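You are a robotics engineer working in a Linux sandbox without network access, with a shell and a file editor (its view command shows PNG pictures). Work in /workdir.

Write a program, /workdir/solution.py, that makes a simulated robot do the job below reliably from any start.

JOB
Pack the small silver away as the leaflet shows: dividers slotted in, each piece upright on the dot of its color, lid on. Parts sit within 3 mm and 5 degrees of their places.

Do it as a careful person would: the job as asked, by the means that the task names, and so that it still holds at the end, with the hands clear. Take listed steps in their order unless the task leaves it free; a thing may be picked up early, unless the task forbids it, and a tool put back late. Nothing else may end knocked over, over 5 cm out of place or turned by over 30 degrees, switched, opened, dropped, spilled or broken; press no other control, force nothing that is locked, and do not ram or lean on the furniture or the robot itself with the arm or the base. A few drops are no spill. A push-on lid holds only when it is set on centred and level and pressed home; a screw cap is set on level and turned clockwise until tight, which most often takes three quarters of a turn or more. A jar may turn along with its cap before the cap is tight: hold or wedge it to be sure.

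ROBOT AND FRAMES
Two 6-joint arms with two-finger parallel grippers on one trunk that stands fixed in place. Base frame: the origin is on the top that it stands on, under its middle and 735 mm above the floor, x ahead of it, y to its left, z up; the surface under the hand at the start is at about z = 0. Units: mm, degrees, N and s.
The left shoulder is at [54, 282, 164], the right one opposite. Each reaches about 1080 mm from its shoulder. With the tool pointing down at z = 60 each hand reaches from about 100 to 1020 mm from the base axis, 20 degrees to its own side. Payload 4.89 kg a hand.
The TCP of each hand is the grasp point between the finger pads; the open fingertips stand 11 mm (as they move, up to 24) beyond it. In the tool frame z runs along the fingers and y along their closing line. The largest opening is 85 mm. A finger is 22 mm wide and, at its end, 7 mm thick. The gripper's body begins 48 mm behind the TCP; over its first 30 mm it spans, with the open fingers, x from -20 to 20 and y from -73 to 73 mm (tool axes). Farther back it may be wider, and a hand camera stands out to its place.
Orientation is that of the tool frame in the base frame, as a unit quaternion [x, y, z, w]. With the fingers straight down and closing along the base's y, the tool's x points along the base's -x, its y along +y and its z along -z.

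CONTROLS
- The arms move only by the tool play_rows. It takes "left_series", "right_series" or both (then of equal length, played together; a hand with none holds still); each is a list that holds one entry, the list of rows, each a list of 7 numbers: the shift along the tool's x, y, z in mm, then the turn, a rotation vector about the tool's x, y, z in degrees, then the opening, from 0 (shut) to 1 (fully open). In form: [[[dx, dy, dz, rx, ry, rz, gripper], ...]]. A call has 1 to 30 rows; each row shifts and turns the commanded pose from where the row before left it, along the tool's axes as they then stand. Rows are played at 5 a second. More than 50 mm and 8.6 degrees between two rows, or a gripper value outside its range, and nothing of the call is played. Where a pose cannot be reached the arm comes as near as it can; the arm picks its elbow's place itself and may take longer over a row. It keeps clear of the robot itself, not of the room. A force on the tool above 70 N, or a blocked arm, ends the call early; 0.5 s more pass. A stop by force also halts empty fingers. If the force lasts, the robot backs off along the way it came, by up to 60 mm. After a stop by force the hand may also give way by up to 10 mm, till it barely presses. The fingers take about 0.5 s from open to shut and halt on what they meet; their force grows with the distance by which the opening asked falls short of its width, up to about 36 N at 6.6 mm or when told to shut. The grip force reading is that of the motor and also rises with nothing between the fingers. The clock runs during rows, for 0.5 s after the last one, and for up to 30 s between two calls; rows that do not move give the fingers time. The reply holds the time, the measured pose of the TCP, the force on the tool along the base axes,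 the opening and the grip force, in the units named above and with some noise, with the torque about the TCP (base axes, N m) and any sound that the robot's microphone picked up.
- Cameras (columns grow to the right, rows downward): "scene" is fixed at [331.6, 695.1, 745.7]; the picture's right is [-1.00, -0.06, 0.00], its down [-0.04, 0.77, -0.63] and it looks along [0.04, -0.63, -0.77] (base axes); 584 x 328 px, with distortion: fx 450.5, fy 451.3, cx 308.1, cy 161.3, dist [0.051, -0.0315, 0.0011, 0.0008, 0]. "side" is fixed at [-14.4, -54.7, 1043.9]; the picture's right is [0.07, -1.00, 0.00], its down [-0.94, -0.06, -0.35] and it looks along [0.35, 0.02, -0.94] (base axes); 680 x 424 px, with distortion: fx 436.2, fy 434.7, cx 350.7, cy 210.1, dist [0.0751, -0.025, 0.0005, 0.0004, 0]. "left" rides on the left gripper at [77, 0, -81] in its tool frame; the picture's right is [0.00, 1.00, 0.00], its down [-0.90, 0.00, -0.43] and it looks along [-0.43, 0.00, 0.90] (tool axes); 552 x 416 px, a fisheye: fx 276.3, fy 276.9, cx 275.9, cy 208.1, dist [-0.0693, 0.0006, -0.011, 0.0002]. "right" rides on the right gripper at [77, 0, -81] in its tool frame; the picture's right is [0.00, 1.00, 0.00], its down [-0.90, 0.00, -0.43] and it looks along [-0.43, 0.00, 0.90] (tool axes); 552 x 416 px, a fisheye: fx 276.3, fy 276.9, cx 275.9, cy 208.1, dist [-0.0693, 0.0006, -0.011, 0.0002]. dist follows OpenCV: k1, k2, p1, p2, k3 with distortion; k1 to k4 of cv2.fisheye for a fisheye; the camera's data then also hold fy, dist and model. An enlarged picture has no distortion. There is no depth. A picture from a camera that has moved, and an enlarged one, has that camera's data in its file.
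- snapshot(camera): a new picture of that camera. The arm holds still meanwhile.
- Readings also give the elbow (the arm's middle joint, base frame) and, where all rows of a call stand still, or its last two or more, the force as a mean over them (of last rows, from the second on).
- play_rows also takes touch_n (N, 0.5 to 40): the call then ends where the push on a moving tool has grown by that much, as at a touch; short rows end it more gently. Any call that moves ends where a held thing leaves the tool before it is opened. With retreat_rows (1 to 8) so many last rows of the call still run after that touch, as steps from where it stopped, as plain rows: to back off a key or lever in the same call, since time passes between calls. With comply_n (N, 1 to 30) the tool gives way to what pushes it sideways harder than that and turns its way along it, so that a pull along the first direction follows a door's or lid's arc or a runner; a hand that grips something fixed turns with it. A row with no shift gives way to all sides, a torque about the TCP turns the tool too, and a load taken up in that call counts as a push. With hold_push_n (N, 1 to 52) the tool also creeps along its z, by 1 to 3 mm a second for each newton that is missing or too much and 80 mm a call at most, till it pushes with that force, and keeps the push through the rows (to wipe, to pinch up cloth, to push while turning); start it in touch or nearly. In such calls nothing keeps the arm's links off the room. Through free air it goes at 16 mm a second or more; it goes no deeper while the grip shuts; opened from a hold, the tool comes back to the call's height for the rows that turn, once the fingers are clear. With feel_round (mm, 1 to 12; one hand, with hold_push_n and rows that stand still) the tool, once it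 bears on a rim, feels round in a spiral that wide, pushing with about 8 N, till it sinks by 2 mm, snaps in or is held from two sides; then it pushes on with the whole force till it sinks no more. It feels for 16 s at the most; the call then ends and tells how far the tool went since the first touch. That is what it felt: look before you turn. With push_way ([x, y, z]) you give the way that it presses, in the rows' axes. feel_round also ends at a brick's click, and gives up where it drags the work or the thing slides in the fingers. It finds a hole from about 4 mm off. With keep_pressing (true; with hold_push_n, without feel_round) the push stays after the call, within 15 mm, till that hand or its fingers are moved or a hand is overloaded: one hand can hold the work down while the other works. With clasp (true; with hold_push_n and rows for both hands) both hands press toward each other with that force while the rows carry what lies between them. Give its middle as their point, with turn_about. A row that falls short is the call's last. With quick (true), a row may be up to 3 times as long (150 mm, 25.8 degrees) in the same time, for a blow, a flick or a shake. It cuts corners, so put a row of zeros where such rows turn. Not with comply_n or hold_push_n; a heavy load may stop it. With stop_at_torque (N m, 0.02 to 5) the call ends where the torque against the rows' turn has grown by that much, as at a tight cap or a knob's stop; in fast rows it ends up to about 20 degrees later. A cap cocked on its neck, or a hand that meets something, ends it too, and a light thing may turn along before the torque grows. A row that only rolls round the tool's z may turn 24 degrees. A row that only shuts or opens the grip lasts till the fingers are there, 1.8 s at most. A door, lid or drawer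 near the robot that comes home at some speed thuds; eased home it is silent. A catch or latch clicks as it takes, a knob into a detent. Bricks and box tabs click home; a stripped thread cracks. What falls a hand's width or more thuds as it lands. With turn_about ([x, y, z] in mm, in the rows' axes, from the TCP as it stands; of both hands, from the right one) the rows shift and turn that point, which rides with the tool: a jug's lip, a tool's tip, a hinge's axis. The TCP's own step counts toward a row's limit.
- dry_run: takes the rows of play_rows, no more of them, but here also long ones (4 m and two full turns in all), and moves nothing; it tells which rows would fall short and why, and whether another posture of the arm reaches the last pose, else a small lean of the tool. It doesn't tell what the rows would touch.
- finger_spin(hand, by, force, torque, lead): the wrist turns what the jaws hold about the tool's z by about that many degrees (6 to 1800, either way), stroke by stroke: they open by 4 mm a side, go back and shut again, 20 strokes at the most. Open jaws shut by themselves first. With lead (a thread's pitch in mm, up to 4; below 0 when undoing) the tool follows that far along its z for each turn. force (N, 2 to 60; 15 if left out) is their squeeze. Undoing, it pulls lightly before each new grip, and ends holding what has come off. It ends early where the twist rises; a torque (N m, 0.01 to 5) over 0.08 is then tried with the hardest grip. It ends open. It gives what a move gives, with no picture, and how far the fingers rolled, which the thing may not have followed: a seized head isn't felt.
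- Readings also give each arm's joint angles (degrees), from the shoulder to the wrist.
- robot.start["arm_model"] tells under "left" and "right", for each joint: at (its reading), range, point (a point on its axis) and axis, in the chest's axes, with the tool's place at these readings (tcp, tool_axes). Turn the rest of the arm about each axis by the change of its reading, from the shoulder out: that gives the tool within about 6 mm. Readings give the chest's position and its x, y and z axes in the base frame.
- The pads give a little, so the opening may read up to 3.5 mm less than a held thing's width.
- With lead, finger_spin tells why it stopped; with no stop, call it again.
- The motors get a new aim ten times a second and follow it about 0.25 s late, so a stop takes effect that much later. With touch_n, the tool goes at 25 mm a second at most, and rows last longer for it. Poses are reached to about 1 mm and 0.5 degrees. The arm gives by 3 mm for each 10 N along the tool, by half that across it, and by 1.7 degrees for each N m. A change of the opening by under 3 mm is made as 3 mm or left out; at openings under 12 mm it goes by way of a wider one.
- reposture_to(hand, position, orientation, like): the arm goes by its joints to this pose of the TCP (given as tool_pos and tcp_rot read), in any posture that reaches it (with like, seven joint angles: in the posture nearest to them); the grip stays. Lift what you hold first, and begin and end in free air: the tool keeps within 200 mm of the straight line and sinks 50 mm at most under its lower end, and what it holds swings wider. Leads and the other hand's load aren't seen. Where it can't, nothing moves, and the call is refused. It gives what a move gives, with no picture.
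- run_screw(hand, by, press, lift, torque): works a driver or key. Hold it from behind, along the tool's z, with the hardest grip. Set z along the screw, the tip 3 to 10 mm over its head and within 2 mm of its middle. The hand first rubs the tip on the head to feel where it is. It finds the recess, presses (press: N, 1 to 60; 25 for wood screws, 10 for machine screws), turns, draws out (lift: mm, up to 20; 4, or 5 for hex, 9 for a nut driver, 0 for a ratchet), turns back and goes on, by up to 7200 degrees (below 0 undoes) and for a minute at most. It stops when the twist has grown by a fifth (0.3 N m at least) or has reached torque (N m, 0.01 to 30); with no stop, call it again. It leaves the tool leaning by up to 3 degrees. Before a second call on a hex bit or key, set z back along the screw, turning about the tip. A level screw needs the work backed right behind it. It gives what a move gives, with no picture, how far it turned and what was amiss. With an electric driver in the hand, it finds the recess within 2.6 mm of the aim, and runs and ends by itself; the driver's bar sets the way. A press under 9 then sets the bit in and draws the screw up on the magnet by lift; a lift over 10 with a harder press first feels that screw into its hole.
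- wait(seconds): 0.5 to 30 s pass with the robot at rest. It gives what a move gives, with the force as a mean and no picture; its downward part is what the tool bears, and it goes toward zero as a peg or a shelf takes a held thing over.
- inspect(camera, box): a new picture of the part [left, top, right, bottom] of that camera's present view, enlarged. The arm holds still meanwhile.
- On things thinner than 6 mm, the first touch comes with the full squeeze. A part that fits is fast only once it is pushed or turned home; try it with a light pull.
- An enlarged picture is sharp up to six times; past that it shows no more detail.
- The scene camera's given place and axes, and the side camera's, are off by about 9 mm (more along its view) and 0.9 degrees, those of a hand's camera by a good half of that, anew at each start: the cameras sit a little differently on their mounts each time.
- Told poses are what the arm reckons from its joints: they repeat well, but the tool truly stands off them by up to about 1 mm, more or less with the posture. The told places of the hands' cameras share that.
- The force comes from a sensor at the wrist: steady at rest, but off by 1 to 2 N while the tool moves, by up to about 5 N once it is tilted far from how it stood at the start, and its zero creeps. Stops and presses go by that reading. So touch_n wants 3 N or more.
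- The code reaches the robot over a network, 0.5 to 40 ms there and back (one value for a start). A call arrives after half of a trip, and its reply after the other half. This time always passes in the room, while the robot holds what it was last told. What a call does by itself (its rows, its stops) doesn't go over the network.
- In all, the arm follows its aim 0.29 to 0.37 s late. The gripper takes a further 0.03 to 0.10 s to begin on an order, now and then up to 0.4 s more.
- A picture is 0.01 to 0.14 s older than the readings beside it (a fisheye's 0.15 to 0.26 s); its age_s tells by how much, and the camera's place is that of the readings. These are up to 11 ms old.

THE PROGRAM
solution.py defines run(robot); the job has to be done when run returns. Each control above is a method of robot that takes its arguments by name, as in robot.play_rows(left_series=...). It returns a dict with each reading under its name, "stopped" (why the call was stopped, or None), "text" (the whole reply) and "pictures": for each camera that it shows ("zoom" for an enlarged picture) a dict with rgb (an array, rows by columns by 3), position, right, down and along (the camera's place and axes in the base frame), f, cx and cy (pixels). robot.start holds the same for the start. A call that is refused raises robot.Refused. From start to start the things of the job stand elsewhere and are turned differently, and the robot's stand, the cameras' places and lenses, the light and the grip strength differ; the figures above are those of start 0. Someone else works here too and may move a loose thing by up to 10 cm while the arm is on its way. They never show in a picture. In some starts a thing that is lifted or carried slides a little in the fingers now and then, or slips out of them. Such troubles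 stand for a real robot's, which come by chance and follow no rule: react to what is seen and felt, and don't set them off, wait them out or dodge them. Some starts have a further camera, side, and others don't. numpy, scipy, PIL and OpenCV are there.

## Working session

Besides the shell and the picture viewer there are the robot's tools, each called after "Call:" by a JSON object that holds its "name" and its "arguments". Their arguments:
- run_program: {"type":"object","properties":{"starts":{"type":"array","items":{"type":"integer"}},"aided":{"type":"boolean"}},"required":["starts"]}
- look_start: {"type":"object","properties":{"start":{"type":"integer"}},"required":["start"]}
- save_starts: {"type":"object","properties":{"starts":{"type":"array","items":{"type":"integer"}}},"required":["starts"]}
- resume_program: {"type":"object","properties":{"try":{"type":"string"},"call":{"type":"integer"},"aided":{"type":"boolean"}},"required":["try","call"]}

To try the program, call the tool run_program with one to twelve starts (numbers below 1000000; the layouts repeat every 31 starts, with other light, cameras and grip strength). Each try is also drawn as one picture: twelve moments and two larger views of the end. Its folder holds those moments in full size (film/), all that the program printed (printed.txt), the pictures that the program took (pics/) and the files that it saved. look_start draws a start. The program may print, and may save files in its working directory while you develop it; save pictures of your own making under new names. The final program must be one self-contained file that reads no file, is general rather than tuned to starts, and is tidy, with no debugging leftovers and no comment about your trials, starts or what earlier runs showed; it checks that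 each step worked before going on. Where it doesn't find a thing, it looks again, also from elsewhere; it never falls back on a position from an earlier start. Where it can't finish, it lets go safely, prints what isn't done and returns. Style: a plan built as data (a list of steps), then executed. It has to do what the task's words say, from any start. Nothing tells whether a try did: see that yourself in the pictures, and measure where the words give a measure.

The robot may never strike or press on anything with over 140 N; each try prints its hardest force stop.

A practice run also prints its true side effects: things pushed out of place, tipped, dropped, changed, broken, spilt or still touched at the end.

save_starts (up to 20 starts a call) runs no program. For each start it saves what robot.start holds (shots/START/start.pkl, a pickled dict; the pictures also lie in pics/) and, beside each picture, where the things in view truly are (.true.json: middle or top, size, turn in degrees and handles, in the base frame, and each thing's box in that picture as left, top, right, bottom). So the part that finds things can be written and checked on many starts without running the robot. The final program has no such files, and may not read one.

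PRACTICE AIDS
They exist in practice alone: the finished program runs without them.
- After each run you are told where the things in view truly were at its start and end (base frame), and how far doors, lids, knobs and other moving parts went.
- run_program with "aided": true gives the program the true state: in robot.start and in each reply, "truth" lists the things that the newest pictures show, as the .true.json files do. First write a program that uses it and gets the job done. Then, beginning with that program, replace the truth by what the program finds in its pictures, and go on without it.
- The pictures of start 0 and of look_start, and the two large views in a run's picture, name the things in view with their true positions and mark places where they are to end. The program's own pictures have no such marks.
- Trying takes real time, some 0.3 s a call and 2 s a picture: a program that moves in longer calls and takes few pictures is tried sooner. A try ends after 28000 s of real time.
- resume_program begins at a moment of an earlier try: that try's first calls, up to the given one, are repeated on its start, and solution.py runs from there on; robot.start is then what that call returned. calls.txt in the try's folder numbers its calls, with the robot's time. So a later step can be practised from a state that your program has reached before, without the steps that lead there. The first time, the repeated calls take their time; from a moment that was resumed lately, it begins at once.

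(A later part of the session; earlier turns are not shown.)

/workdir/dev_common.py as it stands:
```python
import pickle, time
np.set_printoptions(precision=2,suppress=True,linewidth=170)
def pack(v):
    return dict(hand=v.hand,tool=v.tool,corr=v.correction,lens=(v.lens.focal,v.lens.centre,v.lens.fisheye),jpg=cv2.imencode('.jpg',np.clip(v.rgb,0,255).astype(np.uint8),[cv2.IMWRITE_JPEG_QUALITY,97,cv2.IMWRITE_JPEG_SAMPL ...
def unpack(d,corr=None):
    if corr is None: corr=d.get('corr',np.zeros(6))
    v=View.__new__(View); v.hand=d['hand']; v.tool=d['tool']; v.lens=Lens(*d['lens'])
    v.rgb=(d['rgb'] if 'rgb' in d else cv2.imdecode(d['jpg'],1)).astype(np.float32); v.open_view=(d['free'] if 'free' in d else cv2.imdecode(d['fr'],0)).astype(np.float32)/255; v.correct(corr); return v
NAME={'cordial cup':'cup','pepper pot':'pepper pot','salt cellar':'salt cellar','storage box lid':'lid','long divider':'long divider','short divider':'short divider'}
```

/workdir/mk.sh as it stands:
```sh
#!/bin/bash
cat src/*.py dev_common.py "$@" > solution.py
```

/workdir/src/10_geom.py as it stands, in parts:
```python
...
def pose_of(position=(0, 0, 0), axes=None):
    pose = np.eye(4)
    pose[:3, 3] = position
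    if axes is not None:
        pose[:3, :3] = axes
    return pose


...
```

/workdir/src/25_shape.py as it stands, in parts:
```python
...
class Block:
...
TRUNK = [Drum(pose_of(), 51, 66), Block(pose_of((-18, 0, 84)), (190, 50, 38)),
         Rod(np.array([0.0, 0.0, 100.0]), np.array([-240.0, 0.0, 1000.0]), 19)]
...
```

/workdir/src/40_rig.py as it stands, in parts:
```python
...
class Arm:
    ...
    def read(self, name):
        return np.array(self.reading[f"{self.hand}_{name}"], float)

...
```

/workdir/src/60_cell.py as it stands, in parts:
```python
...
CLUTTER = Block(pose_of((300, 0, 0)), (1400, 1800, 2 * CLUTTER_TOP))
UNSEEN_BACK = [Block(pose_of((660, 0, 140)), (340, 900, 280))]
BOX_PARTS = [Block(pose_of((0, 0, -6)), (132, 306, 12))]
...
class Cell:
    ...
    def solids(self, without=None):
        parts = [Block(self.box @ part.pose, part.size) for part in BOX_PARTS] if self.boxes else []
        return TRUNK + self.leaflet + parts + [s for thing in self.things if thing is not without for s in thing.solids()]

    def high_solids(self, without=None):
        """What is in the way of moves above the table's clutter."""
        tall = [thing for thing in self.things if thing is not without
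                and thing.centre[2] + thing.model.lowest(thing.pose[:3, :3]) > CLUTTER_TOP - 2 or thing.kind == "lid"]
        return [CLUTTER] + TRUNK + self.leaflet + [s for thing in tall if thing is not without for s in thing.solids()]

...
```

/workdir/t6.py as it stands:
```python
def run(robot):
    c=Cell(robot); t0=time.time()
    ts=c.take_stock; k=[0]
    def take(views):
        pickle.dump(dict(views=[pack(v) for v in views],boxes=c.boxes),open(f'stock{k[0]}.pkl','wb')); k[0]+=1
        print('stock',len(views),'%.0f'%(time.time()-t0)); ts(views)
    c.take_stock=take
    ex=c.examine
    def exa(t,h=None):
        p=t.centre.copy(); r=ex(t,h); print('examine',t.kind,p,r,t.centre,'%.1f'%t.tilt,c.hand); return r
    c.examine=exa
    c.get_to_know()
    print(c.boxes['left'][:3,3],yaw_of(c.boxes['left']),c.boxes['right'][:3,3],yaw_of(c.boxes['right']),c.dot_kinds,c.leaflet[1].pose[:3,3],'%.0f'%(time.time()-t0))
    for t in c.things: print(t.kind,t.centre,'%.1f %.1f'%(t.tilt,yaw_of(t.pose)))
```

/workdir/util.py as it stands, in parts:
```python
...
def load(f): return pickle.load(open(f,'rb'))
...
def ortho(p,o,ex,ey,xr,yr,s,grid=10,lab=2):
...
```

Call:
{"name": "resume_program", "arguments": {"try": "012_start12", "call": 59}}

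```text
start 12: the program ran to its end; ended at 87 s after 3 calls; force stops 1, the hardest at 70 N; side effects: none; picture: runs/013_start12/film.png
truly, at the start (base frame, mm): long divider middle [315.0, 257.0, 23.0], turned 0.0 degrees; short divider middle [240.0, 317.0, 23.0], turned 0.0 degrees; short divider middle [240.0, 377.0, 23.0], turned 0.0 degrees; short divider middle [390.0, 317.0, 23.0], turned 0.0 degrees; short divider middle [390.0, 377.0, 23.0], turned 0.0 degrees; salt cellar middle [232.0, -212.0, 32.0], turned -2.0 degrees; cordial cup middle [112.0, 159.0, 28.0], turned 69.0 degrees; cordial cup middle [527.0, -252.0, 19.0], turned 87.0 degrees; cordial cup middle [351.0, -158.0, 36.0], turned -90.0 degrees; pepper pot middle [229.0, -141.0, 36.0], turned 6.0 degrees; pepper pot middle [458.0, -305.0, 36.0], turned -156.0 degrees; cordial cup middle [116.0, -282.0, 18.0], turned -95.0 degrees; cordial cup middle [168.0, -347.0, 36.0], turned 22.0 degrees; cordial cup middle [116.0, -159.0, 19.0], turned -87.0 degrees; salt cellar middle [429.0, -158.0, 32.0], turned -90.0 degrees; storage box lid middle [403.0, 47.0, 52.0], turned -90.0 degrees
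truly, at the end (base frame, mm): long divider middle [315.0, 257.0, 23.0], turned 0.0 degrees; short divider middle [240.0, 317.0, 23.0], turned 0.0 degrees; short divider middle [240.0, 377.0, 23.0], turned 0.0 degrees; short divider middle [390.0, 317.0, 23.0], turned 0.0 degrees; short divider middle [390.0, 377.0, 23.0], turned 0.0 degrees; salt cellar middle [232.0, -212.0, 32.0], turned -2.0 degrees; cordial cup middle [112.0, 159.0, 28.0], turned 69.0 degrees; cordial cup middle [527.0, -252.0, 19.0], turned 87.0 degrees; cordial cup middle [351.0, -158.0, 36.0], turned -90.0 degrees; pepper pot middle [229.0, -141.0, 36.0], turned 6.0 degrees; pepper pot middle [458.0, -305.0, 36.0], turned -156.0 degrees; cordial cup middle [116.0, -282.0, 18.0], turned -95.0 degrees; cordial cup middle [168.0, -347.0, 36.0], turned 22.0 degrees; cordial cup middle [116.0, -159.0, 19.0], turned -87.0 degrees; salt cellar middle [429.0, -158.0, 32.0], turned -90.0 degrees; storage box lid middle [403.0, 47.0, 52.0], turned -90.0 degrees
{'left_tool_pos': [654.4, 171.6, 375.4], 'left_tcp_rot': [0.679, 0.713, 0.173, 0.03], 'left_wrist_force': [-5.6, 1.1, -0.1], 'left_torque': [-0.01, -0.34, -0.03], 'left_opening': 84.9, 'left_grip_force': 0.0, 'left_joint angles': [16.7, 13.8, 0.0, 75.6, 101.8, 106.0, -72.3], 'left_elbow': [155.0, 383.9, 576.9], "left joints allow a turn about the tool's z of": [100.0, -240.0]} ['stopped', 'text', 'time', 'left_tool_pos', 'left_tcp_rot', 'left_wrist_force', 'left_torque', 'left_opening', 'left_grip_force', 'left_joint angles', 'left_elbow', 'right_tool_pos', 'right_tcp_rot', 'right_wrist_force', 'right_torque', 'right_opening', 'right_grip_force', 'right_joint angles', 'right_elbow', "left joints allow a turn about the tool's z of", 'chest position',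 'chest axes', 'stops so far', 'stopped in row 6 (left hand)', 'pictures', 'arm_model'] []
```

```bash
cd /workdir && ls runs/013_start12/pics && python3 - <<'E'
import cv2,glob,numpy as np
fs=sorted(glob.glob('runs/013_start12/pics/*.png'))[-3:]
ims=[cv2.resize(cv2.imread(f),(640,430)) for f in fs]+[cv2.resize(cv2.imread('start0/pics/000_scene.png'),(640,430))]
cv2.imwrite('tmp/a.png',np.vstack([np.hstack(ims[:2]),np.hstack(ims[2:])]))
E
```

```text
073_left.json
073_left.png
074_side.json
074_side.png
075_scene.json
075_scene.png
```

View /workdir/tmp/a.png

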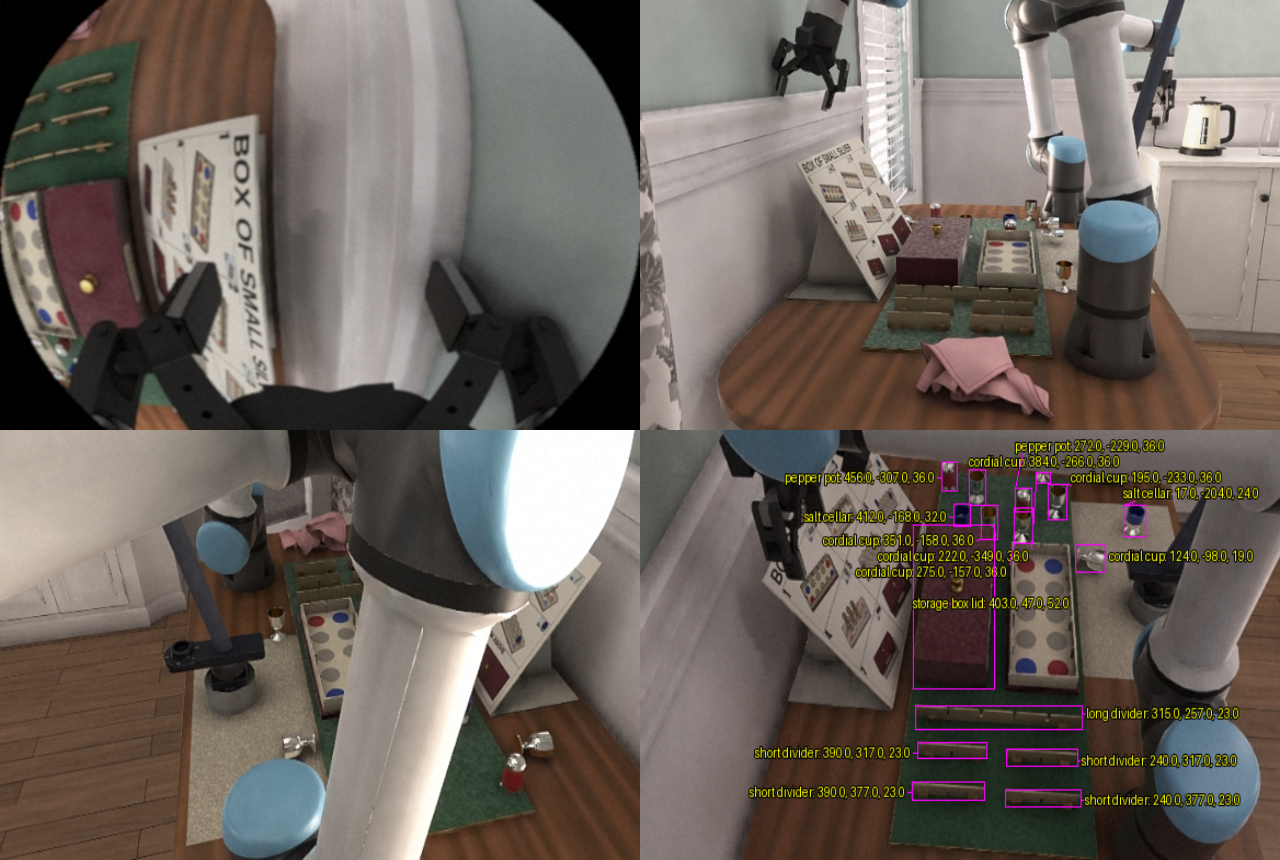

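```bash
cd /workdir && python3 - <<'E'
import cv2,glob,numpy as np,json,pickle
ims=[]
for s in range(31):
    d=pickle.load(open(f'shots/{s}/start.pkl','rb'))
    p=d['pictures']
    t=json.load(open(f'shots/{s}/pics/000_scene.true.json'))
    print(s,{k:np.round(v['position']).tolist() for k,v in p.items() if k in('scene','side')},d['left_tool_pos'],d['right_tool_pos'])
    if 'side' in p: ims.append(cv2.resize(p['side']['rgb'][...,::-1],(400,260)))
print(len(ims))
ims+= [ims[0]*0]*(-len(ims)%4)
cv2.imwrite('tmp/a.png',np.vstack([np.hstack(ims[i:i+4]) for i in range(0,len(ims),4)]))
E
```

```text
0 {'scene': [332.0, 695.0, 746.0], 'side': [-14.0, -55.0, 1044.0]} [563.9, 264.8, 356.0] [492.6, -267.7, 340.6]
1 {'scene': [313.0, 775.0, 631.0], 'side': [-266.0, 1430.0, 814.0]} [515.5, 222.3, 265.2] [509.4, -235.0, 271.2]
2 {'scene': [378.0, 574.0, 879.0], 'side': [3.0, 810.0, 428.0]} [546.4, 130.6, 252.1] [571.0, -433.0, 297.9]
3 {'scene': [220.0, -1122.0, 818.0], 'side': [26.0, 232.0, 1078.0]} [601.7, 375.7, 269.5] [547.0, -124.4, 308.8]
4 {'scene': [407.0, -770.0, 738.0], 'side': [-769.0, 1295.0, 739.0]} [481.2, 288.7, 290.0] [521.2, -206.4, 342.1]
5 {'scene': [289.0, 552.0, 943.0], 'side': [7.0, -932.0, 480.0]} [517.0, 219.8, 334.2] [523.8, -201.8, 274.2]
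6 {'scene': [-406.0, -1012.0, 946.0], 'side': [7.0, -1014.0, 473.0]} [558.8, 49.6, 337.5] [590.1, -404.5, 262.7]
7 {'scene': [174.0, 773.0, 626.0], 'side': [108.0, -793.0, 526.0]} [530.3, 183.3, 279.4] [506.8, -241.2, 356.2]
8 {'scene': [369.0, -1101.0, 1401.0], 'side': [33.0, 17.0, 1050.0]} [535.5, 167.2, 289.7] [608.0, -272.7, 286.3]
9 {'scene': [312.0, -1088.0, 1396.0], 'side': [-26.0, 796.0, 510.0]} [493.7, 265.8, 287.7] [547.9, -117.1, 317.5]
10 {'scene': [178.0, 762.0, 752.0], 'side': [-56.0, 243.0, 1077.0]} [509.3, 235.1, 351.3] [630.4, -325.5, 309.0]
11 {'scene': [308.0, 575.0, 918.0], 'side': [-149.0, -1192.0, 508.0]} [532.2, 177.1, 346.2] [536.2, -165.8, 265.3]
12 {'scene': [62.0, -770.0, 655.0], 'side': [233.0, 1247.0, 436.0]} [497.2, 260.1, 273.2] [556.7, -69.1, 278.9]
13 {'scene': [467.0, 726.0, 1231.0], 'side': [45.0, -57.0, 1091.0]} [608.2, 278.2, 310.5] [515.9, -314.6, 294.6]
14 {'scene': [484.0, 595.0, 1244.0], 'side': [97.0, 793.0, 472.0]} [552.1, 99.3, 304.4] [499.4, -494.2, 325.2]
15 {'scene': [349.0, 780.0, 640.0], 'side': [58.0, 219.0, 1057.0]} [517.8, 215.9, 288.7] [530.6, -182.3, 268.6]
16 {'scene': [276.0, 1028.0, 882.0], 'side': [6.0, -142.0, 1037.0]} [616.9, 192.6, 292.9] [602.4, -343.4, 298.1]
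17 {'scene': [-568.0, 787.0, 1305.0], 'side': [46.0, 732.0, 475.0]} [615.1, 21.6, 251.9] [484.1, -450.3, 297.0]
18 {'scene': [480.0, 741.0, 663.0], 'side': [-323.0, 1059.0, 692.0]} [513.9, 225.4, 357.2] [498.8, -256.9, 269.6]
19 {'scene': [-272.0, 863.0, 1569.0], 'side': [377.0, -915.0, 340.0]} [542.3, 254.6, 332.1] [546.4, -128.1, 314.0]
20 {'scene': [308.0, 513.0, 950.0], 'side': [-287.0, -1203.0, 704.0]} [557.7, 60.7, 327.0] [575.9, -418.4, 247.9]
21 {'scene': [235.0, 735.0, 707.0], 'side': [20.0, -803.0, 491.0]} [539.6, 154.1, 316.8] [527.4, -191.5, 280.7]
22 {'scene': [372.0, 818.0, 636.0], 'side': [23.0, -810.0, 538.0]} [599.2, 212.2, 256.1] [515.0, -223.1, 257.4]
23 {'scene': [266.0, -711.0, 774.0], 'side': [39.0, 213.0, 1054.0]} [536.3, 165.1, 331.8] [523.8, -201.6, 337.1]
24 {'scene': [326.0, 740.0, 642.0], 'side': [-12.0, 76.0, 1103.0]} [558.0, 59.4, 331.3] [587.5, -436.2, 277.3]
25 {'scene': [232.0, -679.0, 764.0], 'side': [78.0, 859.0, 390.0]} [509.7, 234.2, 303.3] [465.3, -95.1, 354.3]
26 {'scene': [322.0, 636.0, 731.0], 'side': [-94.0, -878.0, 563.0]} [558.7, 54.6, 351.9] [513.2, -282.0, 272.0]
27 {'scene': [61.0, -796.0, 759.0], 'side': [63.0, 45.0, 1088.0]} [549.5, 114.5, 344.4] [533.3, -366.9, 339.5]
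28 {'scene': [467.0, 680.0, 693.0], 'side': [-27.0, 90.0, 1162.0]} [561.5, 6.6, 330.1] [523.6, -593.1, 349.0]
29 {'scene': [424.0, 640.0, 1248.0], 'side': [-299.0, -1195.0, 666.0]} [558.8, 52.3, 354.9] [500.8, -406.8, 264.5]
30 {'scene': [25.0, -882.0, 636.0], 'side': [503.0, 702.0, 484.0]} [557.3, 64.5, 320.0] [532.2, -417.3, 250.8]
31
```

View /workdir/tmp/a.png

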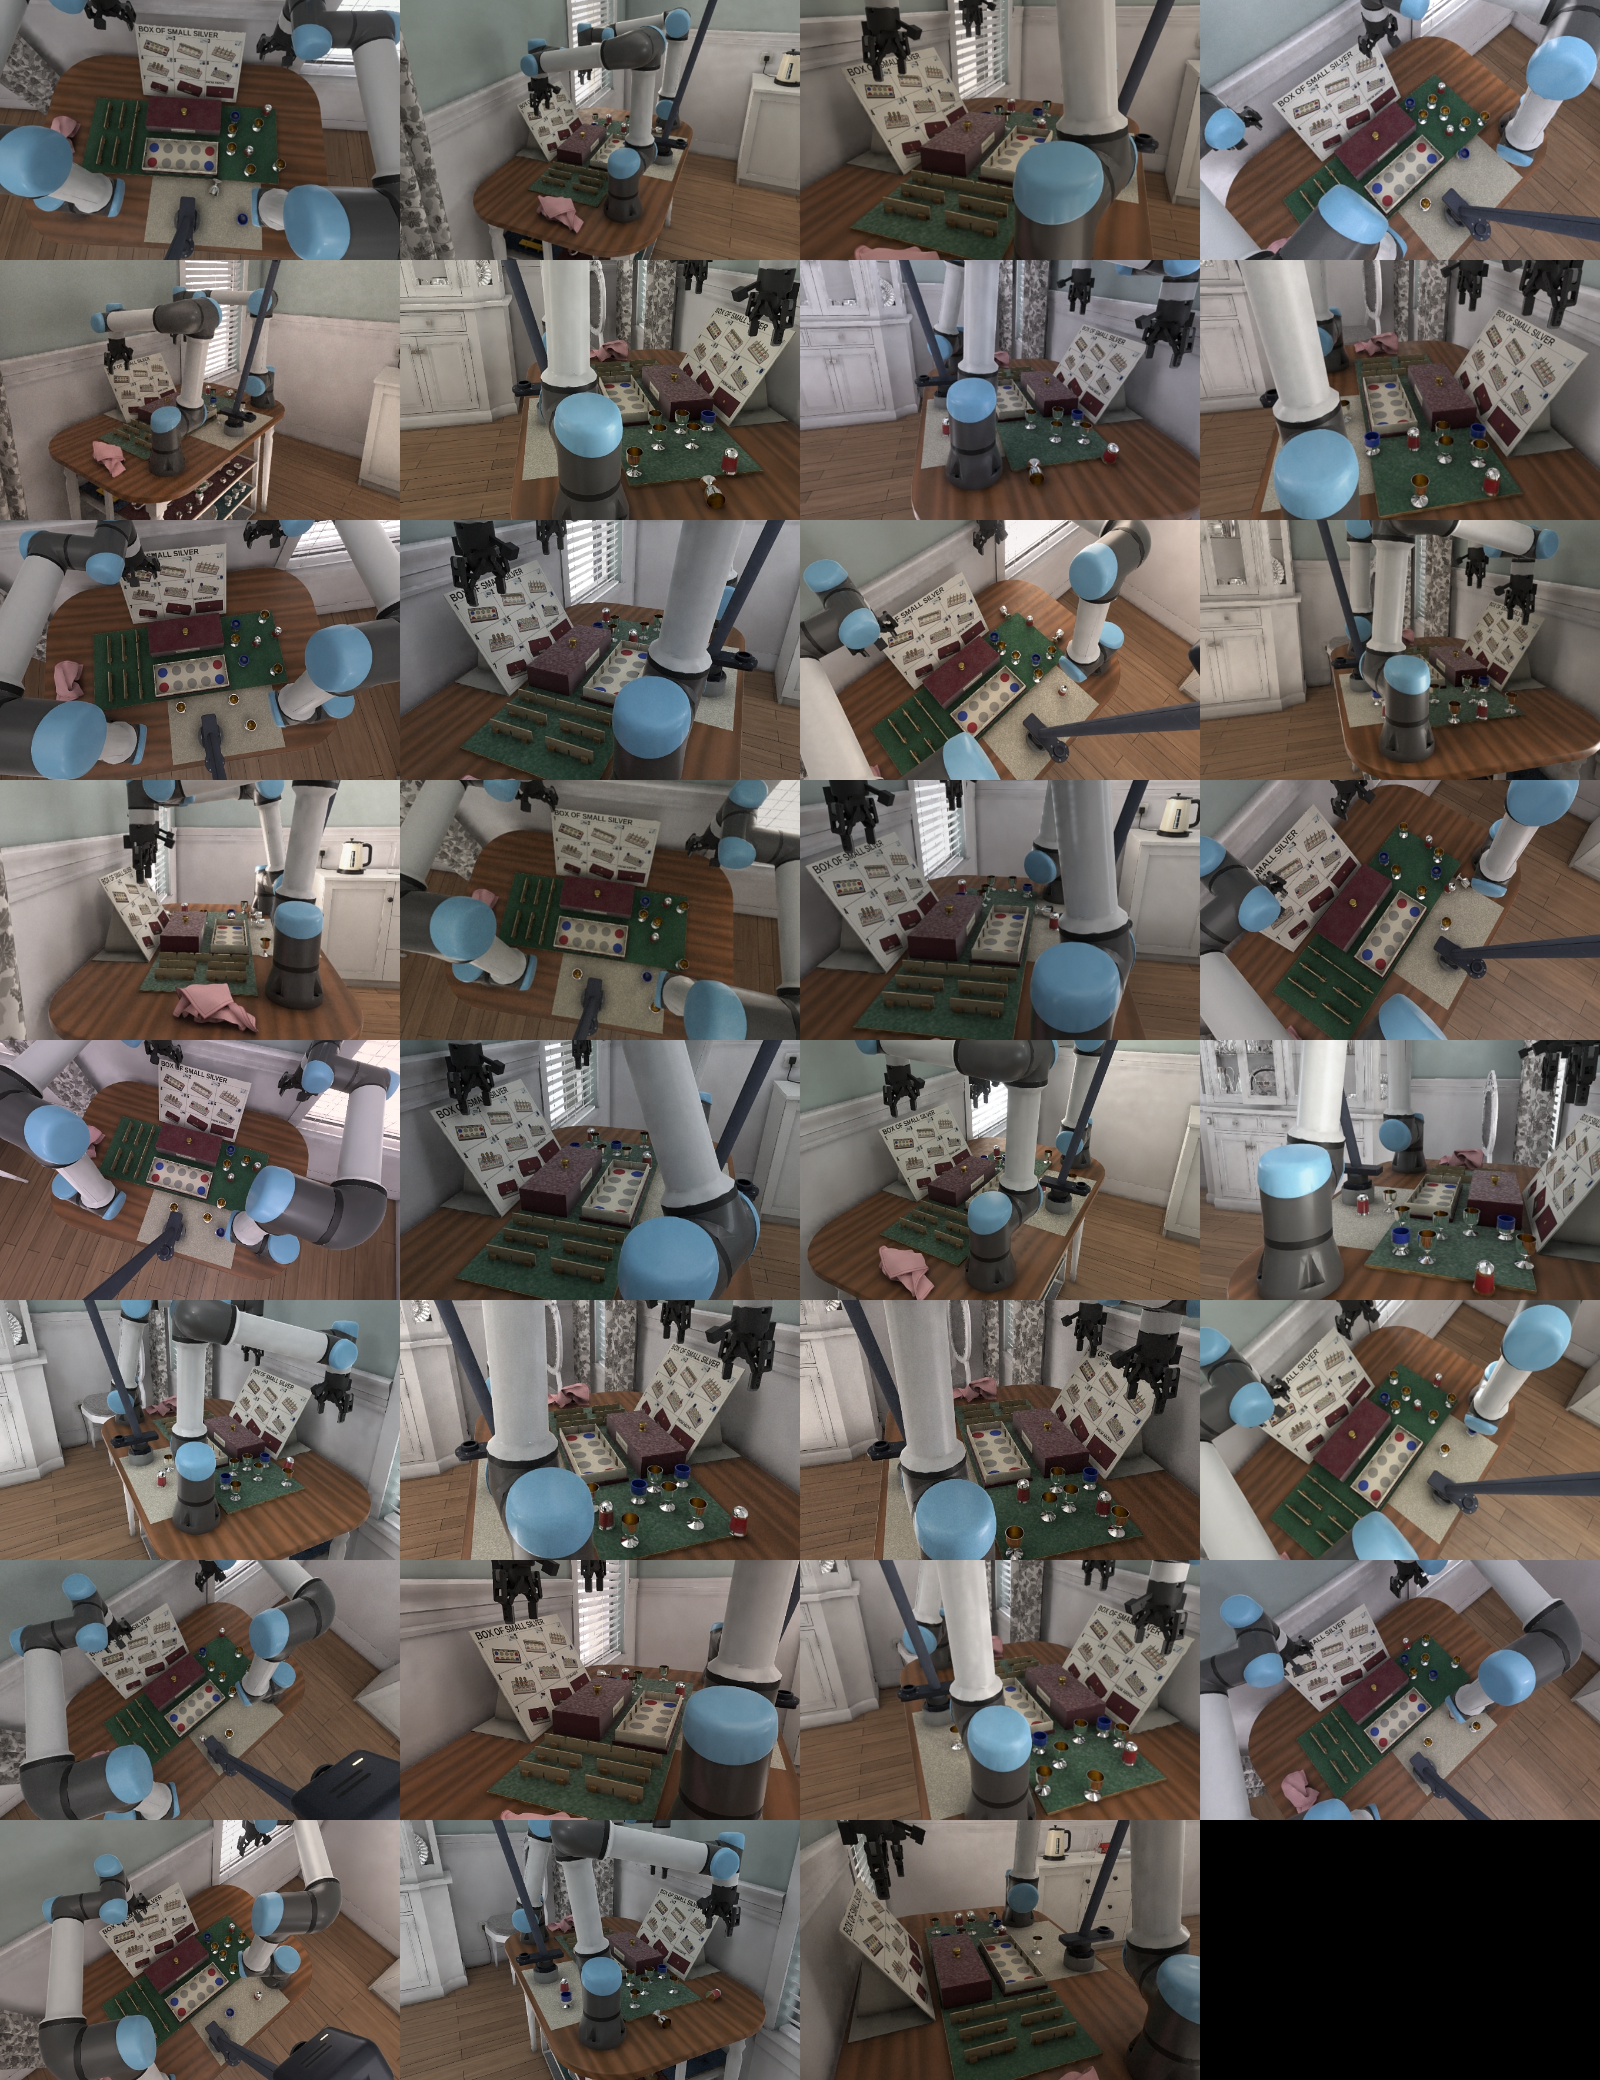

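```bash
cd /workdir && python3 - <<'E'
import util,cv2,numpy as np,json
def P(s,c):
    p=dict(util.load(f'shots/{s}/start.pkl')['pictures'][c]); return p
print({k:v for k,v in P(19,'scene').items() if k!='rgb'})
ims=[]
for s,c in ((19,'scene'),(17,'scene'),(4,'side'),(29,'side'),(8,'scene'),(20,'side')):
    p=P(s,c); p['model']='radial' if p.get('model') not in('fisheye',) else 'fisheye'
    if 'dist' not in p: p['model']=None
    t=json.load(open(f'shots/{s}/pics/000_scene.true.json'))
    im=util.ortho(p,(0,0,-735),(0,-1,0),(-1,0,0),(-1700,1700),(-1000,1300),0.2,grid=100,lab=2)
    ims.append(im)
cv2.imwrite('tmp/a.png',np.vstack([np.hstack(ims[i:i+2]) for i in range(0,6,2)]))
E
```

```text
{'position': array([-271.9,  863.3, 1569.3]), 'right': array([-0.8844, -0.4667,  0.    ]), 'down': array([-0.3854,  0.7303, -0.5641]), 'along': array([ 0.2633, -0.4989, -0.8257]), 'f': 450.5, 'cx': 308.1, 'cy': 161.3, 'fy': 451.3, 'dist': array([ 0.051 , -0.0315,  0.0011,  0.0008,  0.    ]), 'model': 'radial', 'age_s': 0.026}
```

View /workdir/tmp/a.png

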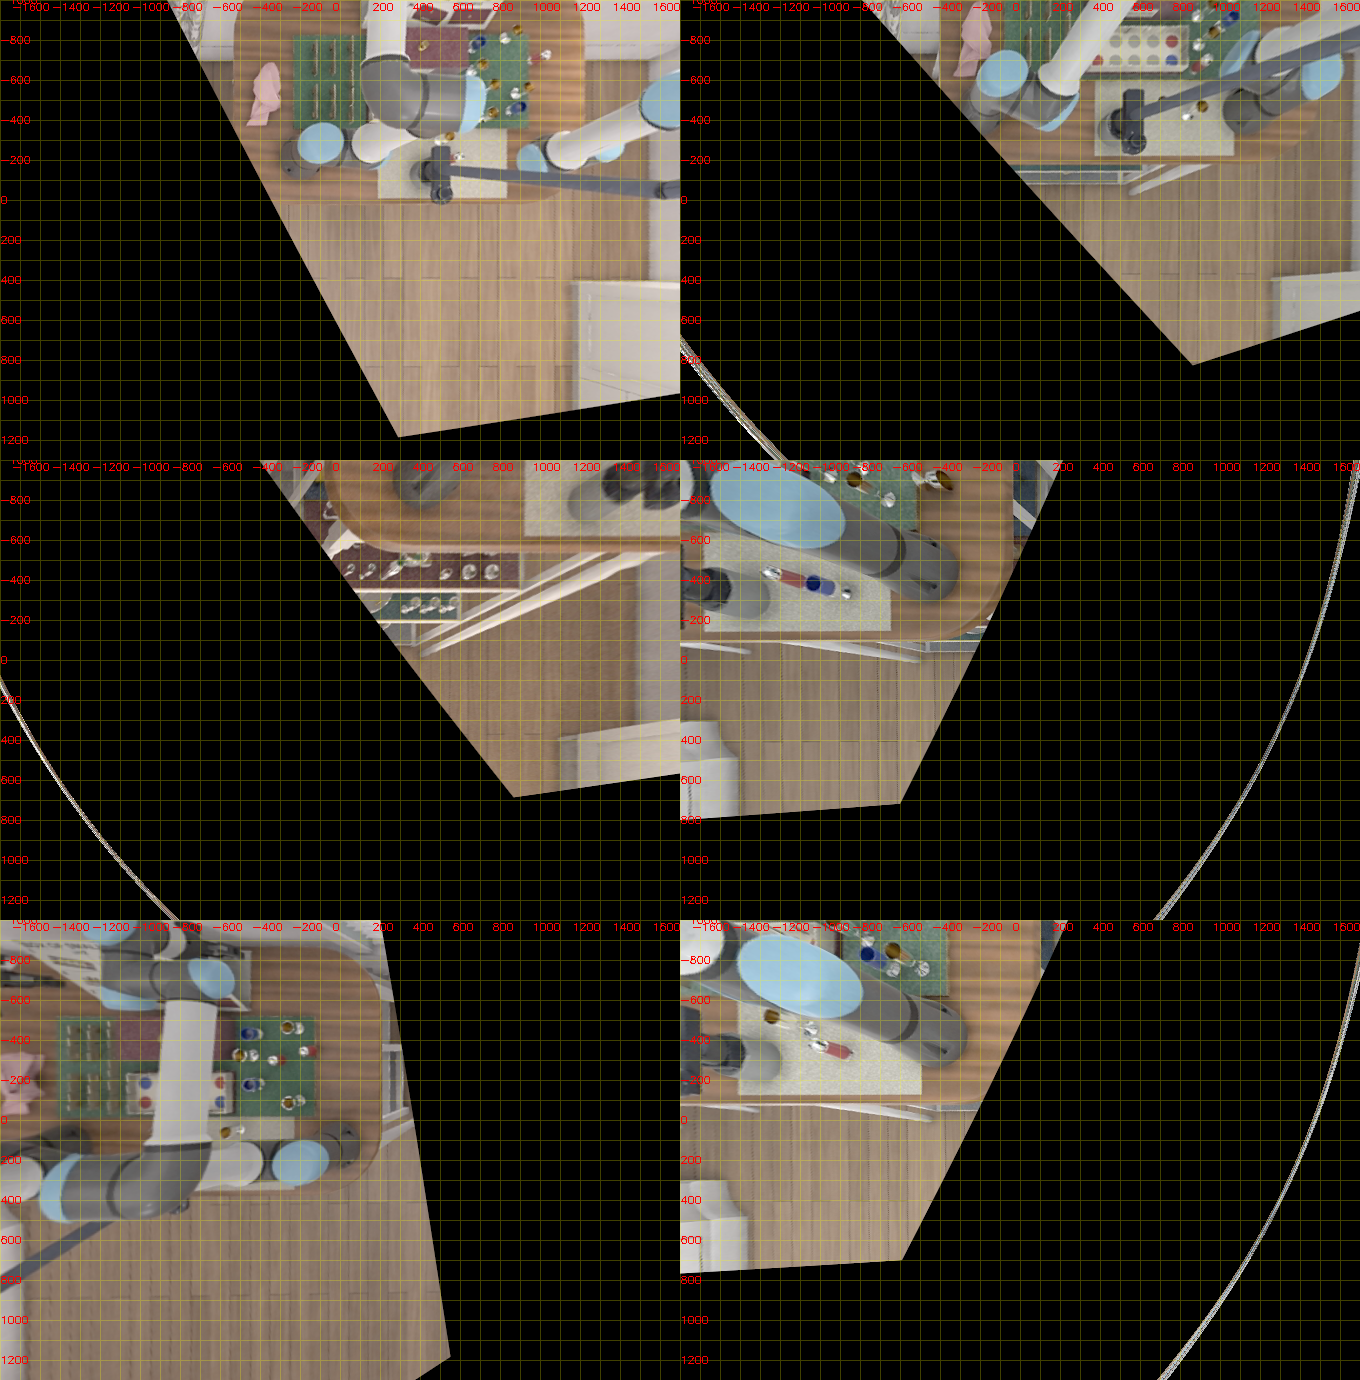

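```bash
cd /workdir && python3 - <<'E'
import util,cv2,numpy as np,json
def P(s,c): return dict(util.load(f'shots/{s}/start.pkl')['pictures'][c])
ims=[]
for s,c in ((19,'side'),(20,'side'),(6,'side'),(29,'side')):
    p=P(s,c); im=p['rgb'][...,::-1].copy(); im=cv2.resize(im,None,fx=1.2,fy=1.2)
    ims.append(im); print(im.shape,p['position'])
cv2.imwrite('tmp/a.png',np.vstack([np.hstack(ims[i:i+2]) for i in range(0,4,2)]))
E
```

```text
(509, 816, 3) [ 376.7 -915.1  340.5]
(509, 816, 3) [ -286.8 -1203.4   703.5]
(509, 816, 3) [    7.  -1013.9   472.7]
(509, 816, 3) [ -299.2 -1195.3   665.8]
```

View /workdir/tmp/a.png

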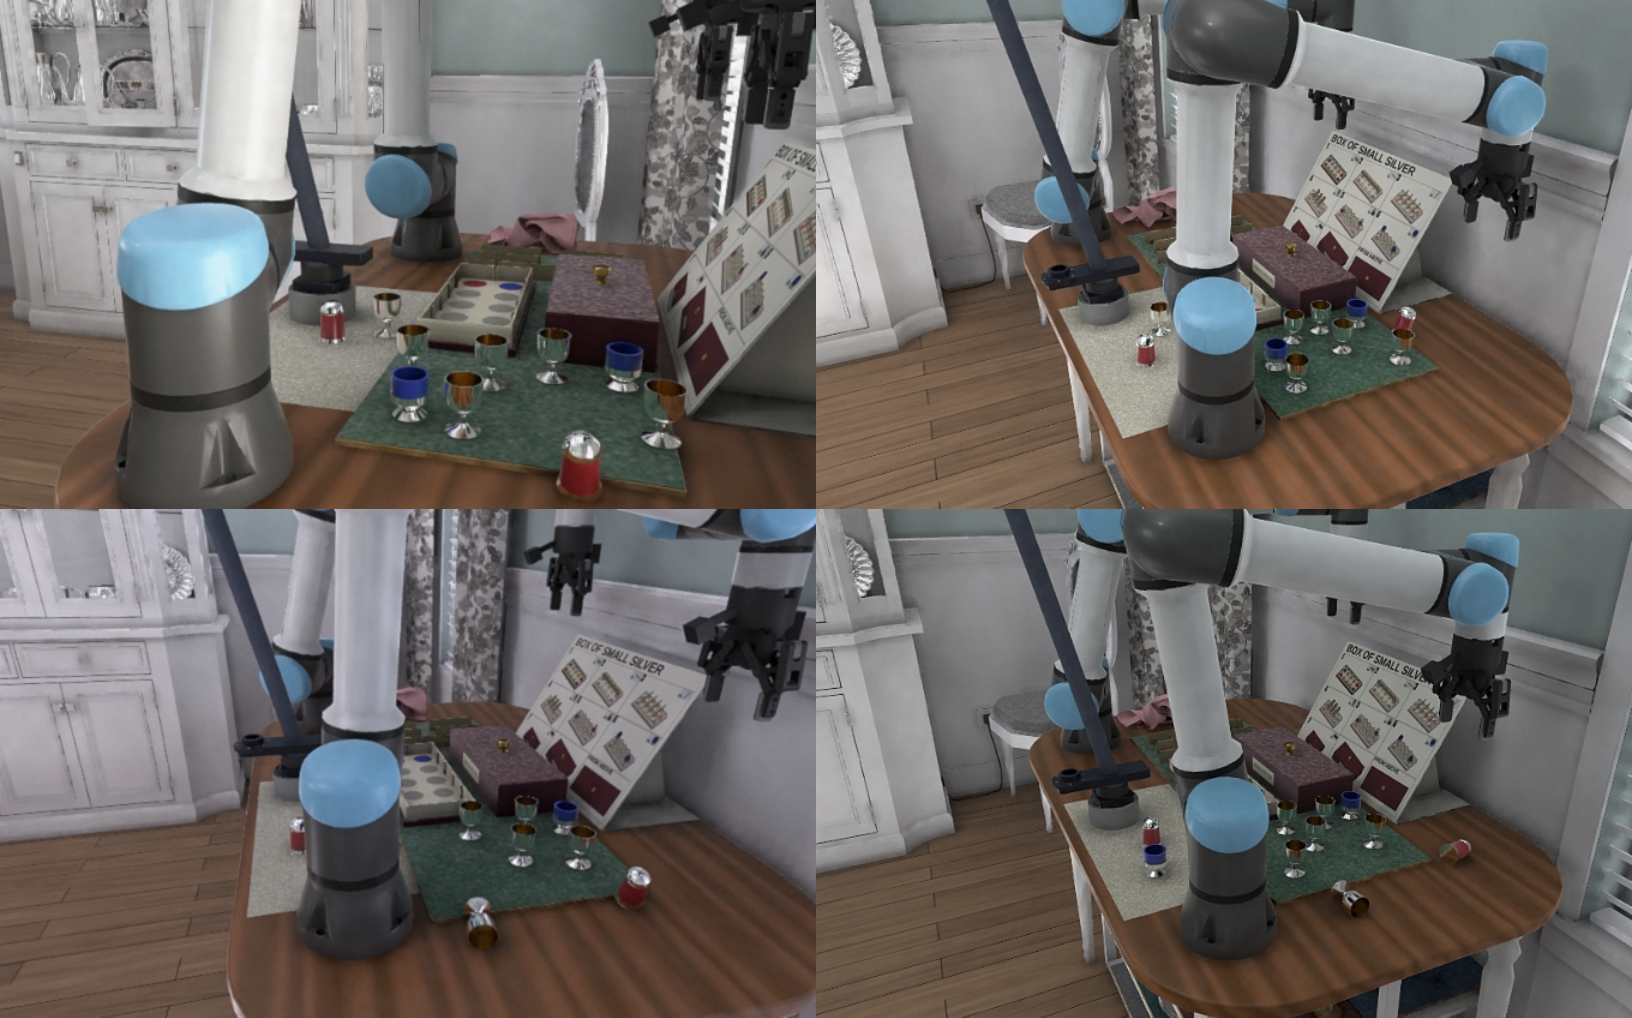

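```bash
cd /workdir && python3 - <<'E'
import util,cv2,numpy as np,json
def P(s,c): return dict(util.load(f'shots/{s}/start.pkl')['pictures'][c])
def ray(p,u,v):
    d=np.array([(u/1.2-p['cx'])/p['f'],(v/1.2-p['cy'])/p['f'],1])
    r2=d[0]**2+d[1]**2; d[:2]/=1+p['dist'][0]*r2+p['dist'][1]*r2*r2
    return d@np.array([p['right'],p['down'],p['along']])
p=P(20,'side'); d=ray(p,1050-816,322); print('chair foot',p['position']+d*(-735-p['position'][2])/d[2])
p=P(29,'side'); d=ray(p,1050-816,831-509); print('chair foot',p['position']+d*(-735-p['position'][2])/d[2])
p=P(19,'side'); d=ray(p,597,60)
for y in (700,900,1100,1300,1500): print(p['position']+d*(y-p['position'][1])/d[1])
p=P(20,'side'); d=ray(p,1112-816,100)
for y in (600,800,1000,1200,1400): print(p['position']+d*(y-p['position'][1])/d[1])
p=P(19,'side'); d=ray(p,640,200)
for y in (700,900,1100,1300,1500): print('curt',p['position']+d*(y-p['position'][1])/d[1])
p=P(20,'side'); d=ray(p,1250-816,190)
for x in (600,650,700): print('curt',p['position']+d*(x-p['position'][0])/d[0])
p=P(20,'side'); d=ray(p,1615-816,165)
for x in (650,680,700): print('rail',p['position']+d*(x-p['position'][0])/d[0])
d=ray(p,1568-816,410); print('table far',p['position']+d*(0-p['position'][2])/d[2])
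E
```

```text
chair foot [  74.32606616 1316.9969389  -735.        ]
chair foot [  45.56583303 1358.85775839 -735.        ]
[387.92835487 700.         379.11207194]
[389.31877711 900.         383.89345661]
[ 390.70919936 1100.          388.67484129]
[ 392.09962161 1300.          393.45622596]
[ 393.49004386 1500.          398.23761064]
[208.51868111 600.         303.94590988]
[263.45033034 800.         259.63470991]
[ 318.38197957 1000.          215.32350994]
[ 373.3136288  1200.          171.01230997]
[ 428.24527803 1400.          126.70111   ]
curt [502.85975864 700.          72.10520484]
curt [518.48229083 900.          38.86951725]
curt [ 534.10482301 1100.            5.63382966]
curt [ 549.72735519 1300.          -27.60185794]
curt [ 565.34988738 1500.          -60.83754553]
curt [600.         546.30852097   5.76722441]
curt [650.         644.96145968 -33.57269302]
curt [700.         743.61439839 -72.91261046]
rail [ 650.         -554.35928955  388.1116173 ]
rail [ 680.         -533.57446748  378.01164774]
rail [ 700.         -519.71791944  371.2783347 ]
table far [ 592.50344848 -614.92016884    0.        ]
```

```bash
cd /workdir && python3 - <<'E'
import re
s=open('src/60_cell.py').read()
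s=s.replace('''UNSEEN_BACK = [''','''OUT_OF_BOUNDS = [Block(pose_of((1175, 0, 0)), (1000, 4000, 4000)), Block(pose_of((1040, 1480, 0)), (1000, 2000, 4000))]
OUT_OF_BOUNDS += [Block(pose_of((0, 1500 * side, 0)), (4000, 1000, 4000)) for side in (-1, 1)]
UNSEEN_BACK = [''')
s=s.replace("return TRUNK + self.leaflet + parts +","return TRUNK + OUT_OF_BOUNDS + self.leaflet + parts +")
s=s.replace("return [CLUTTER] + TRUNK + self.leaflet +","return [CLUTTER] + TRUNK + OUT_OF_BOUNDS + self.leaflet +")
open('src/60_cell.py','w').write(s)
E
./mk.sh t6.py
```

```text
(no output)
```

Call:
{"name": "run_program", "arguments": {"starts": [12,3]}}

```text
start 12: the program ran to its end; ended at 268 s after 152 calls; force stops 0; side effects: none; picture: runs/014_start12/film.png
truly, at the start (base frame, mm): long divider middle [315.0, 257.0, 23.0], turned 0.0 degrees; short divider middle [240.0, 317.0, 23.0], turned 0.0 degrees; short divider middle [240.0, 377.0, 23.0], turned 0.0 degrees; short divider middle [390.0, 317.0, 23.0], turned 0.0 degrees; short divider middle [390.0, 377.0, 23.0], turned 0.0 degrees; salt cellar middle [232.0, -212.0, 32.0], turned -2.0 degrees; cordial cup middle [112.0, 159.0, 28.0], turned 69.0 degrees; cordial cup middle [527.0, -252.0, 19.0], turned 87.0 degrees; cordial cup middle [351.0, -158.0, 36.0], turned -90.0 degrees; pepper pot middle [229.0, -141.0, 36.0], turned 6.0 degrees; pepper pot middle [458.0, -305.0, 36.0], turned -156.0 degrees; cordial cup middle [116.0, -282.0, 18.0], turned -95.0 degrees; cordial cup middle [168.0, -347.0, 36.0], turned 22.0 degrees; cordial cup middle [116.0, -159.0, 19.0], turned -87.0 degrees; salt cellar middle [429.0, -158.0, 32.0], turned -90.0 degrees; storage box lid middle [403.0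, 47.0, 52.0], turned -90.0 degrees
truly, at the end (base frame, mm): long divider middle [315.0, 257.0, 23.0], turned 0.0 degrees; short divider middle [240.0, 317.0, 23.0], turned 0.0 degrees; short divider middle [240.0, 377.0, 23.0], turned 0.0 degrees; short divider middle [390.0, 317.0, 23.0], turned 0.0 degrees; short divider middle [390.0, 377.0, 23.0], turned 0.0 degrees; salt cellar middle [232.0, -212.0, 32.0], turned -2.0 degrees; cordial cup middle [112.0, 159.0, 28.0], turned 69.0 degrees; cordial cup middle [527.0, -252.0, 19.0], turned 87.0 degrees; cordial cup middle [351.0, -158.0, 36.0], turned -90.0 degrees; pepper pot middle [229.0, -141.0, 36.0], turned 6.0 degrees; pepper pot middle [458.0, -305.0, 36.0], turned -156.0 degrees; cordial cup middle [116.0, -282.0, 18.0], turned -95.0 degrees; cordial cup middle [168.0, -347.0, 36.0], turned 22.0 degrees; cordial cup middle [116.0, -159.0, 19.0], turned -87.0 degrees; salt cellar middle [429.0, -158.0, 32.0], turned -90.0 degrees; storage box lid middle [403.0, 47.0, 52.0], turned -90.0 degrees
stock 14 119
examine pepper pot [ 228. -140.   36.] True [ 228.98 -141.43   36.  ] 0.0 right
examine cup [ 170. -346.   36.] True [ 167.96 -346.83   36.  ] 0.0 right
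examine cup [ 528. -252.   19.] True [ 526.74 -252.19   17.82] 88.8 right
examine cup [ 118. -280.   19.] True [ 115.9  -281.82   18.05] 88.8 right
examine cup [114. 162.  28.] True [112.12 158.83  28.  ] 0.0 right
examine cup [ 116. -158.   19.] True [ 115.73 -159.72   18.22] 89.3 right
[235.03  47.15  19.89] 0.02212324608222376 [235.11  46.84  19.98] -0.09266752223935328 ['salt cellar', 'pepper pot', 'cup', 'cup', 'cup', 'cup', 'cup', 'cup', 'pepper pot', 'salt cellar'] [627.  48.  75.] 178
lid [406.  50.  40.] 0.0 -89.8
long divider [316. 258.  23.] 0.0 -180.0
short divider [240. 318.  23.] 0.0 -180.0
short divider [388. 318.  23.] 0.0 -180.0
short divider [240. 376.  23.] 0.0 -180.0
short divider [390. 378.  23.] 0.0 -180.0
salt cellar [ 430.  -158.    31.5] 0.0 0.0
salt cellar [ 234.  -212.    31.5] 0.0 0.0
pepper pot [ 460. -304.   36.] 0.0 0.0
pepper pot [ 228.98 -141.43   36.  ] 0.0 0.0
cup [ 350. -154.   36.] 0.0 0.0
cup [ 167.96 -346.83   36.  ] 0.0 0.0
cup [ 526.74 -252.19   17.82] 88.8 -6.9
cup [ 115.9  -281.82   18.05] 88.8 176.1
cup [112.12 158.83  28.  ] 0.0 0.0
cup [ 115.73 -159.72   18.22] 89.3 -179.0

start 3: the program ran to its end; ended at 248 s after 130 calls; force stops 0; side effects: none; picture: runs/014_start3/film.png
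truly, at the start (base frame, mm): long divider middle [315.0, 257.0, 23.0], turned 0.0 degrees; short divider middle [240.0, 317.0, 23.0], turned 0.0 degrees; short divider middle [240.0, 377.0, 23.0], turned 0.0 degrees; short divider middle [390.0, 317.0, 23.0], turned 0.0 degrees; short divider middle [390.0, 377.0, 23.0], turned 0.0 degrees; salt cellar middle [135.0, -169.0, 27.0], turned 180.0 degrees; cordial cup middle [101.0, 71.0, 28.0], turned 50.0 degrees; cordial cup middle [374.0, -234.0, 36.0], turned 119.0 degrees; cordial cup middle [351.0, -158.0, 36.0], turned -90.0 degrees; pepper pot middle [237.0, -199.0, 36.0], turned -119.0 degrees; pepper pot middle [394.0, -310.0, 36.0], turned -86.0 degrees; cordial cup middle [213.0, -262.0, 36.0], turned -5.0 degrees; cordial cup middle [178.0, -336.0, 36.0], turned 33.0 degrees; cordial cup middle [302.0, -235.0, 36.0], turned -65.0 degrees; salt cellar middle [429.0, -158.0, 32.0], turned -90.0 degrees; storage box lid middle [403.0, 47.0, 52.0], turned -90.0 degrees
truly, at the end (base frame, mm): long divider middle [315.0, 257.0, 23.0], turned 0.0 degrees; short divider middle [240.0, 317.0, 23.0], turned 0.0 degrees; short divider middle [240.0, 377.0, 23.0], turned 0.0 degrees; short divider middle [390.0, 317.0, 23.0], turned 0.0 degrees; short divider middle [390.0, 377.0, 23.0], turned 0.0 degrees; salt cellar middle [135.0, -169.0, 27.0], turned 180.0 degrees; cordial cup middle [101.0, 71.0, 28.0], turned 50.0 degrees; cordial cup middle [374.0, -234.0, 36.0], turned 119.0 degrees; cordial cup middle [351.0, -158.0, 36.0], turned -90.0 degrees; pepper pot middle [237.0, -199.0, 36.0], turned -119.0 degrees; pepper pot middle [394.0, -310.0, 36.0], turned -86.0 degrees; cordial cup middle [213.0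, -262.0, 36.0], turned -5.0 degrees; cordial cup middle [178.0, -336.0, 36.0], turned 33.0 degrees; cordial cup middle [302.0, -235.0, 36.0], turned -65.0 degrees; salt cellar middle [429.0, -158.0, 32.0], turned -90.0 degrees; storage box lid middle [403.0, 47.0, 52.0], turned -90.0 degrees
stock 14 120
examine pepper pot [ 238. -198.   36.] True [ 236.77 -199.1    36.  ] 0.0 right
examine cup [ 180. -334.   36.] True [ 177.72 -335.8    36.  ] 0.0 right
examine cup [108.    74.    32.04] True [100.73  70.4   28.  ] 0.0 right
[234.89  47.47  20.03] 0.006187519622707962 [235.11  47.21  20.37] -0.08577587016560512 ['salt cellar', 'pepper pot', 'cup', 'cup', 'cup', 'cup', 'cup', 'cup', 'pepper pot', 'salt cellar'] [627.  48.  75.] 167
lid [406.  52.  40.] 0.0 -89.8
long divider [314. 258.  23.] 0.0 -180.0
short divider [240. 378.  23.] 0.0 -180.0
short divider [388. 378.  23.] 0.0 -180.0
short divider [240. 318.  23.] 0.0 -180.0
short divider [388. 318.  23.] 0.0 -180.0
salt cellar [ 430.  -158.    31.5] 0.0 0.0
salt cellar [ 136.   -168.     27.74] 17.0 180.0
pepper pot [ 394. -308.   36.] 0.0 0.0
pepper pot [ 236.77 -199.1    36.  ] 0.0 0.0
cup [ 302. -232.   36.] 0.0 0.0
cup [ 376. -232.   36.] 0.0 0.0
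cup [ 212. -260.   36.] 0.0 0.0
cup [ 350. -156.   36.] 0.0 0.0
cup [ 177.72 -335.8    36.  ] 0.0 0.0
cup [100.73  70.4   28.  ] 0.0 0.0
```

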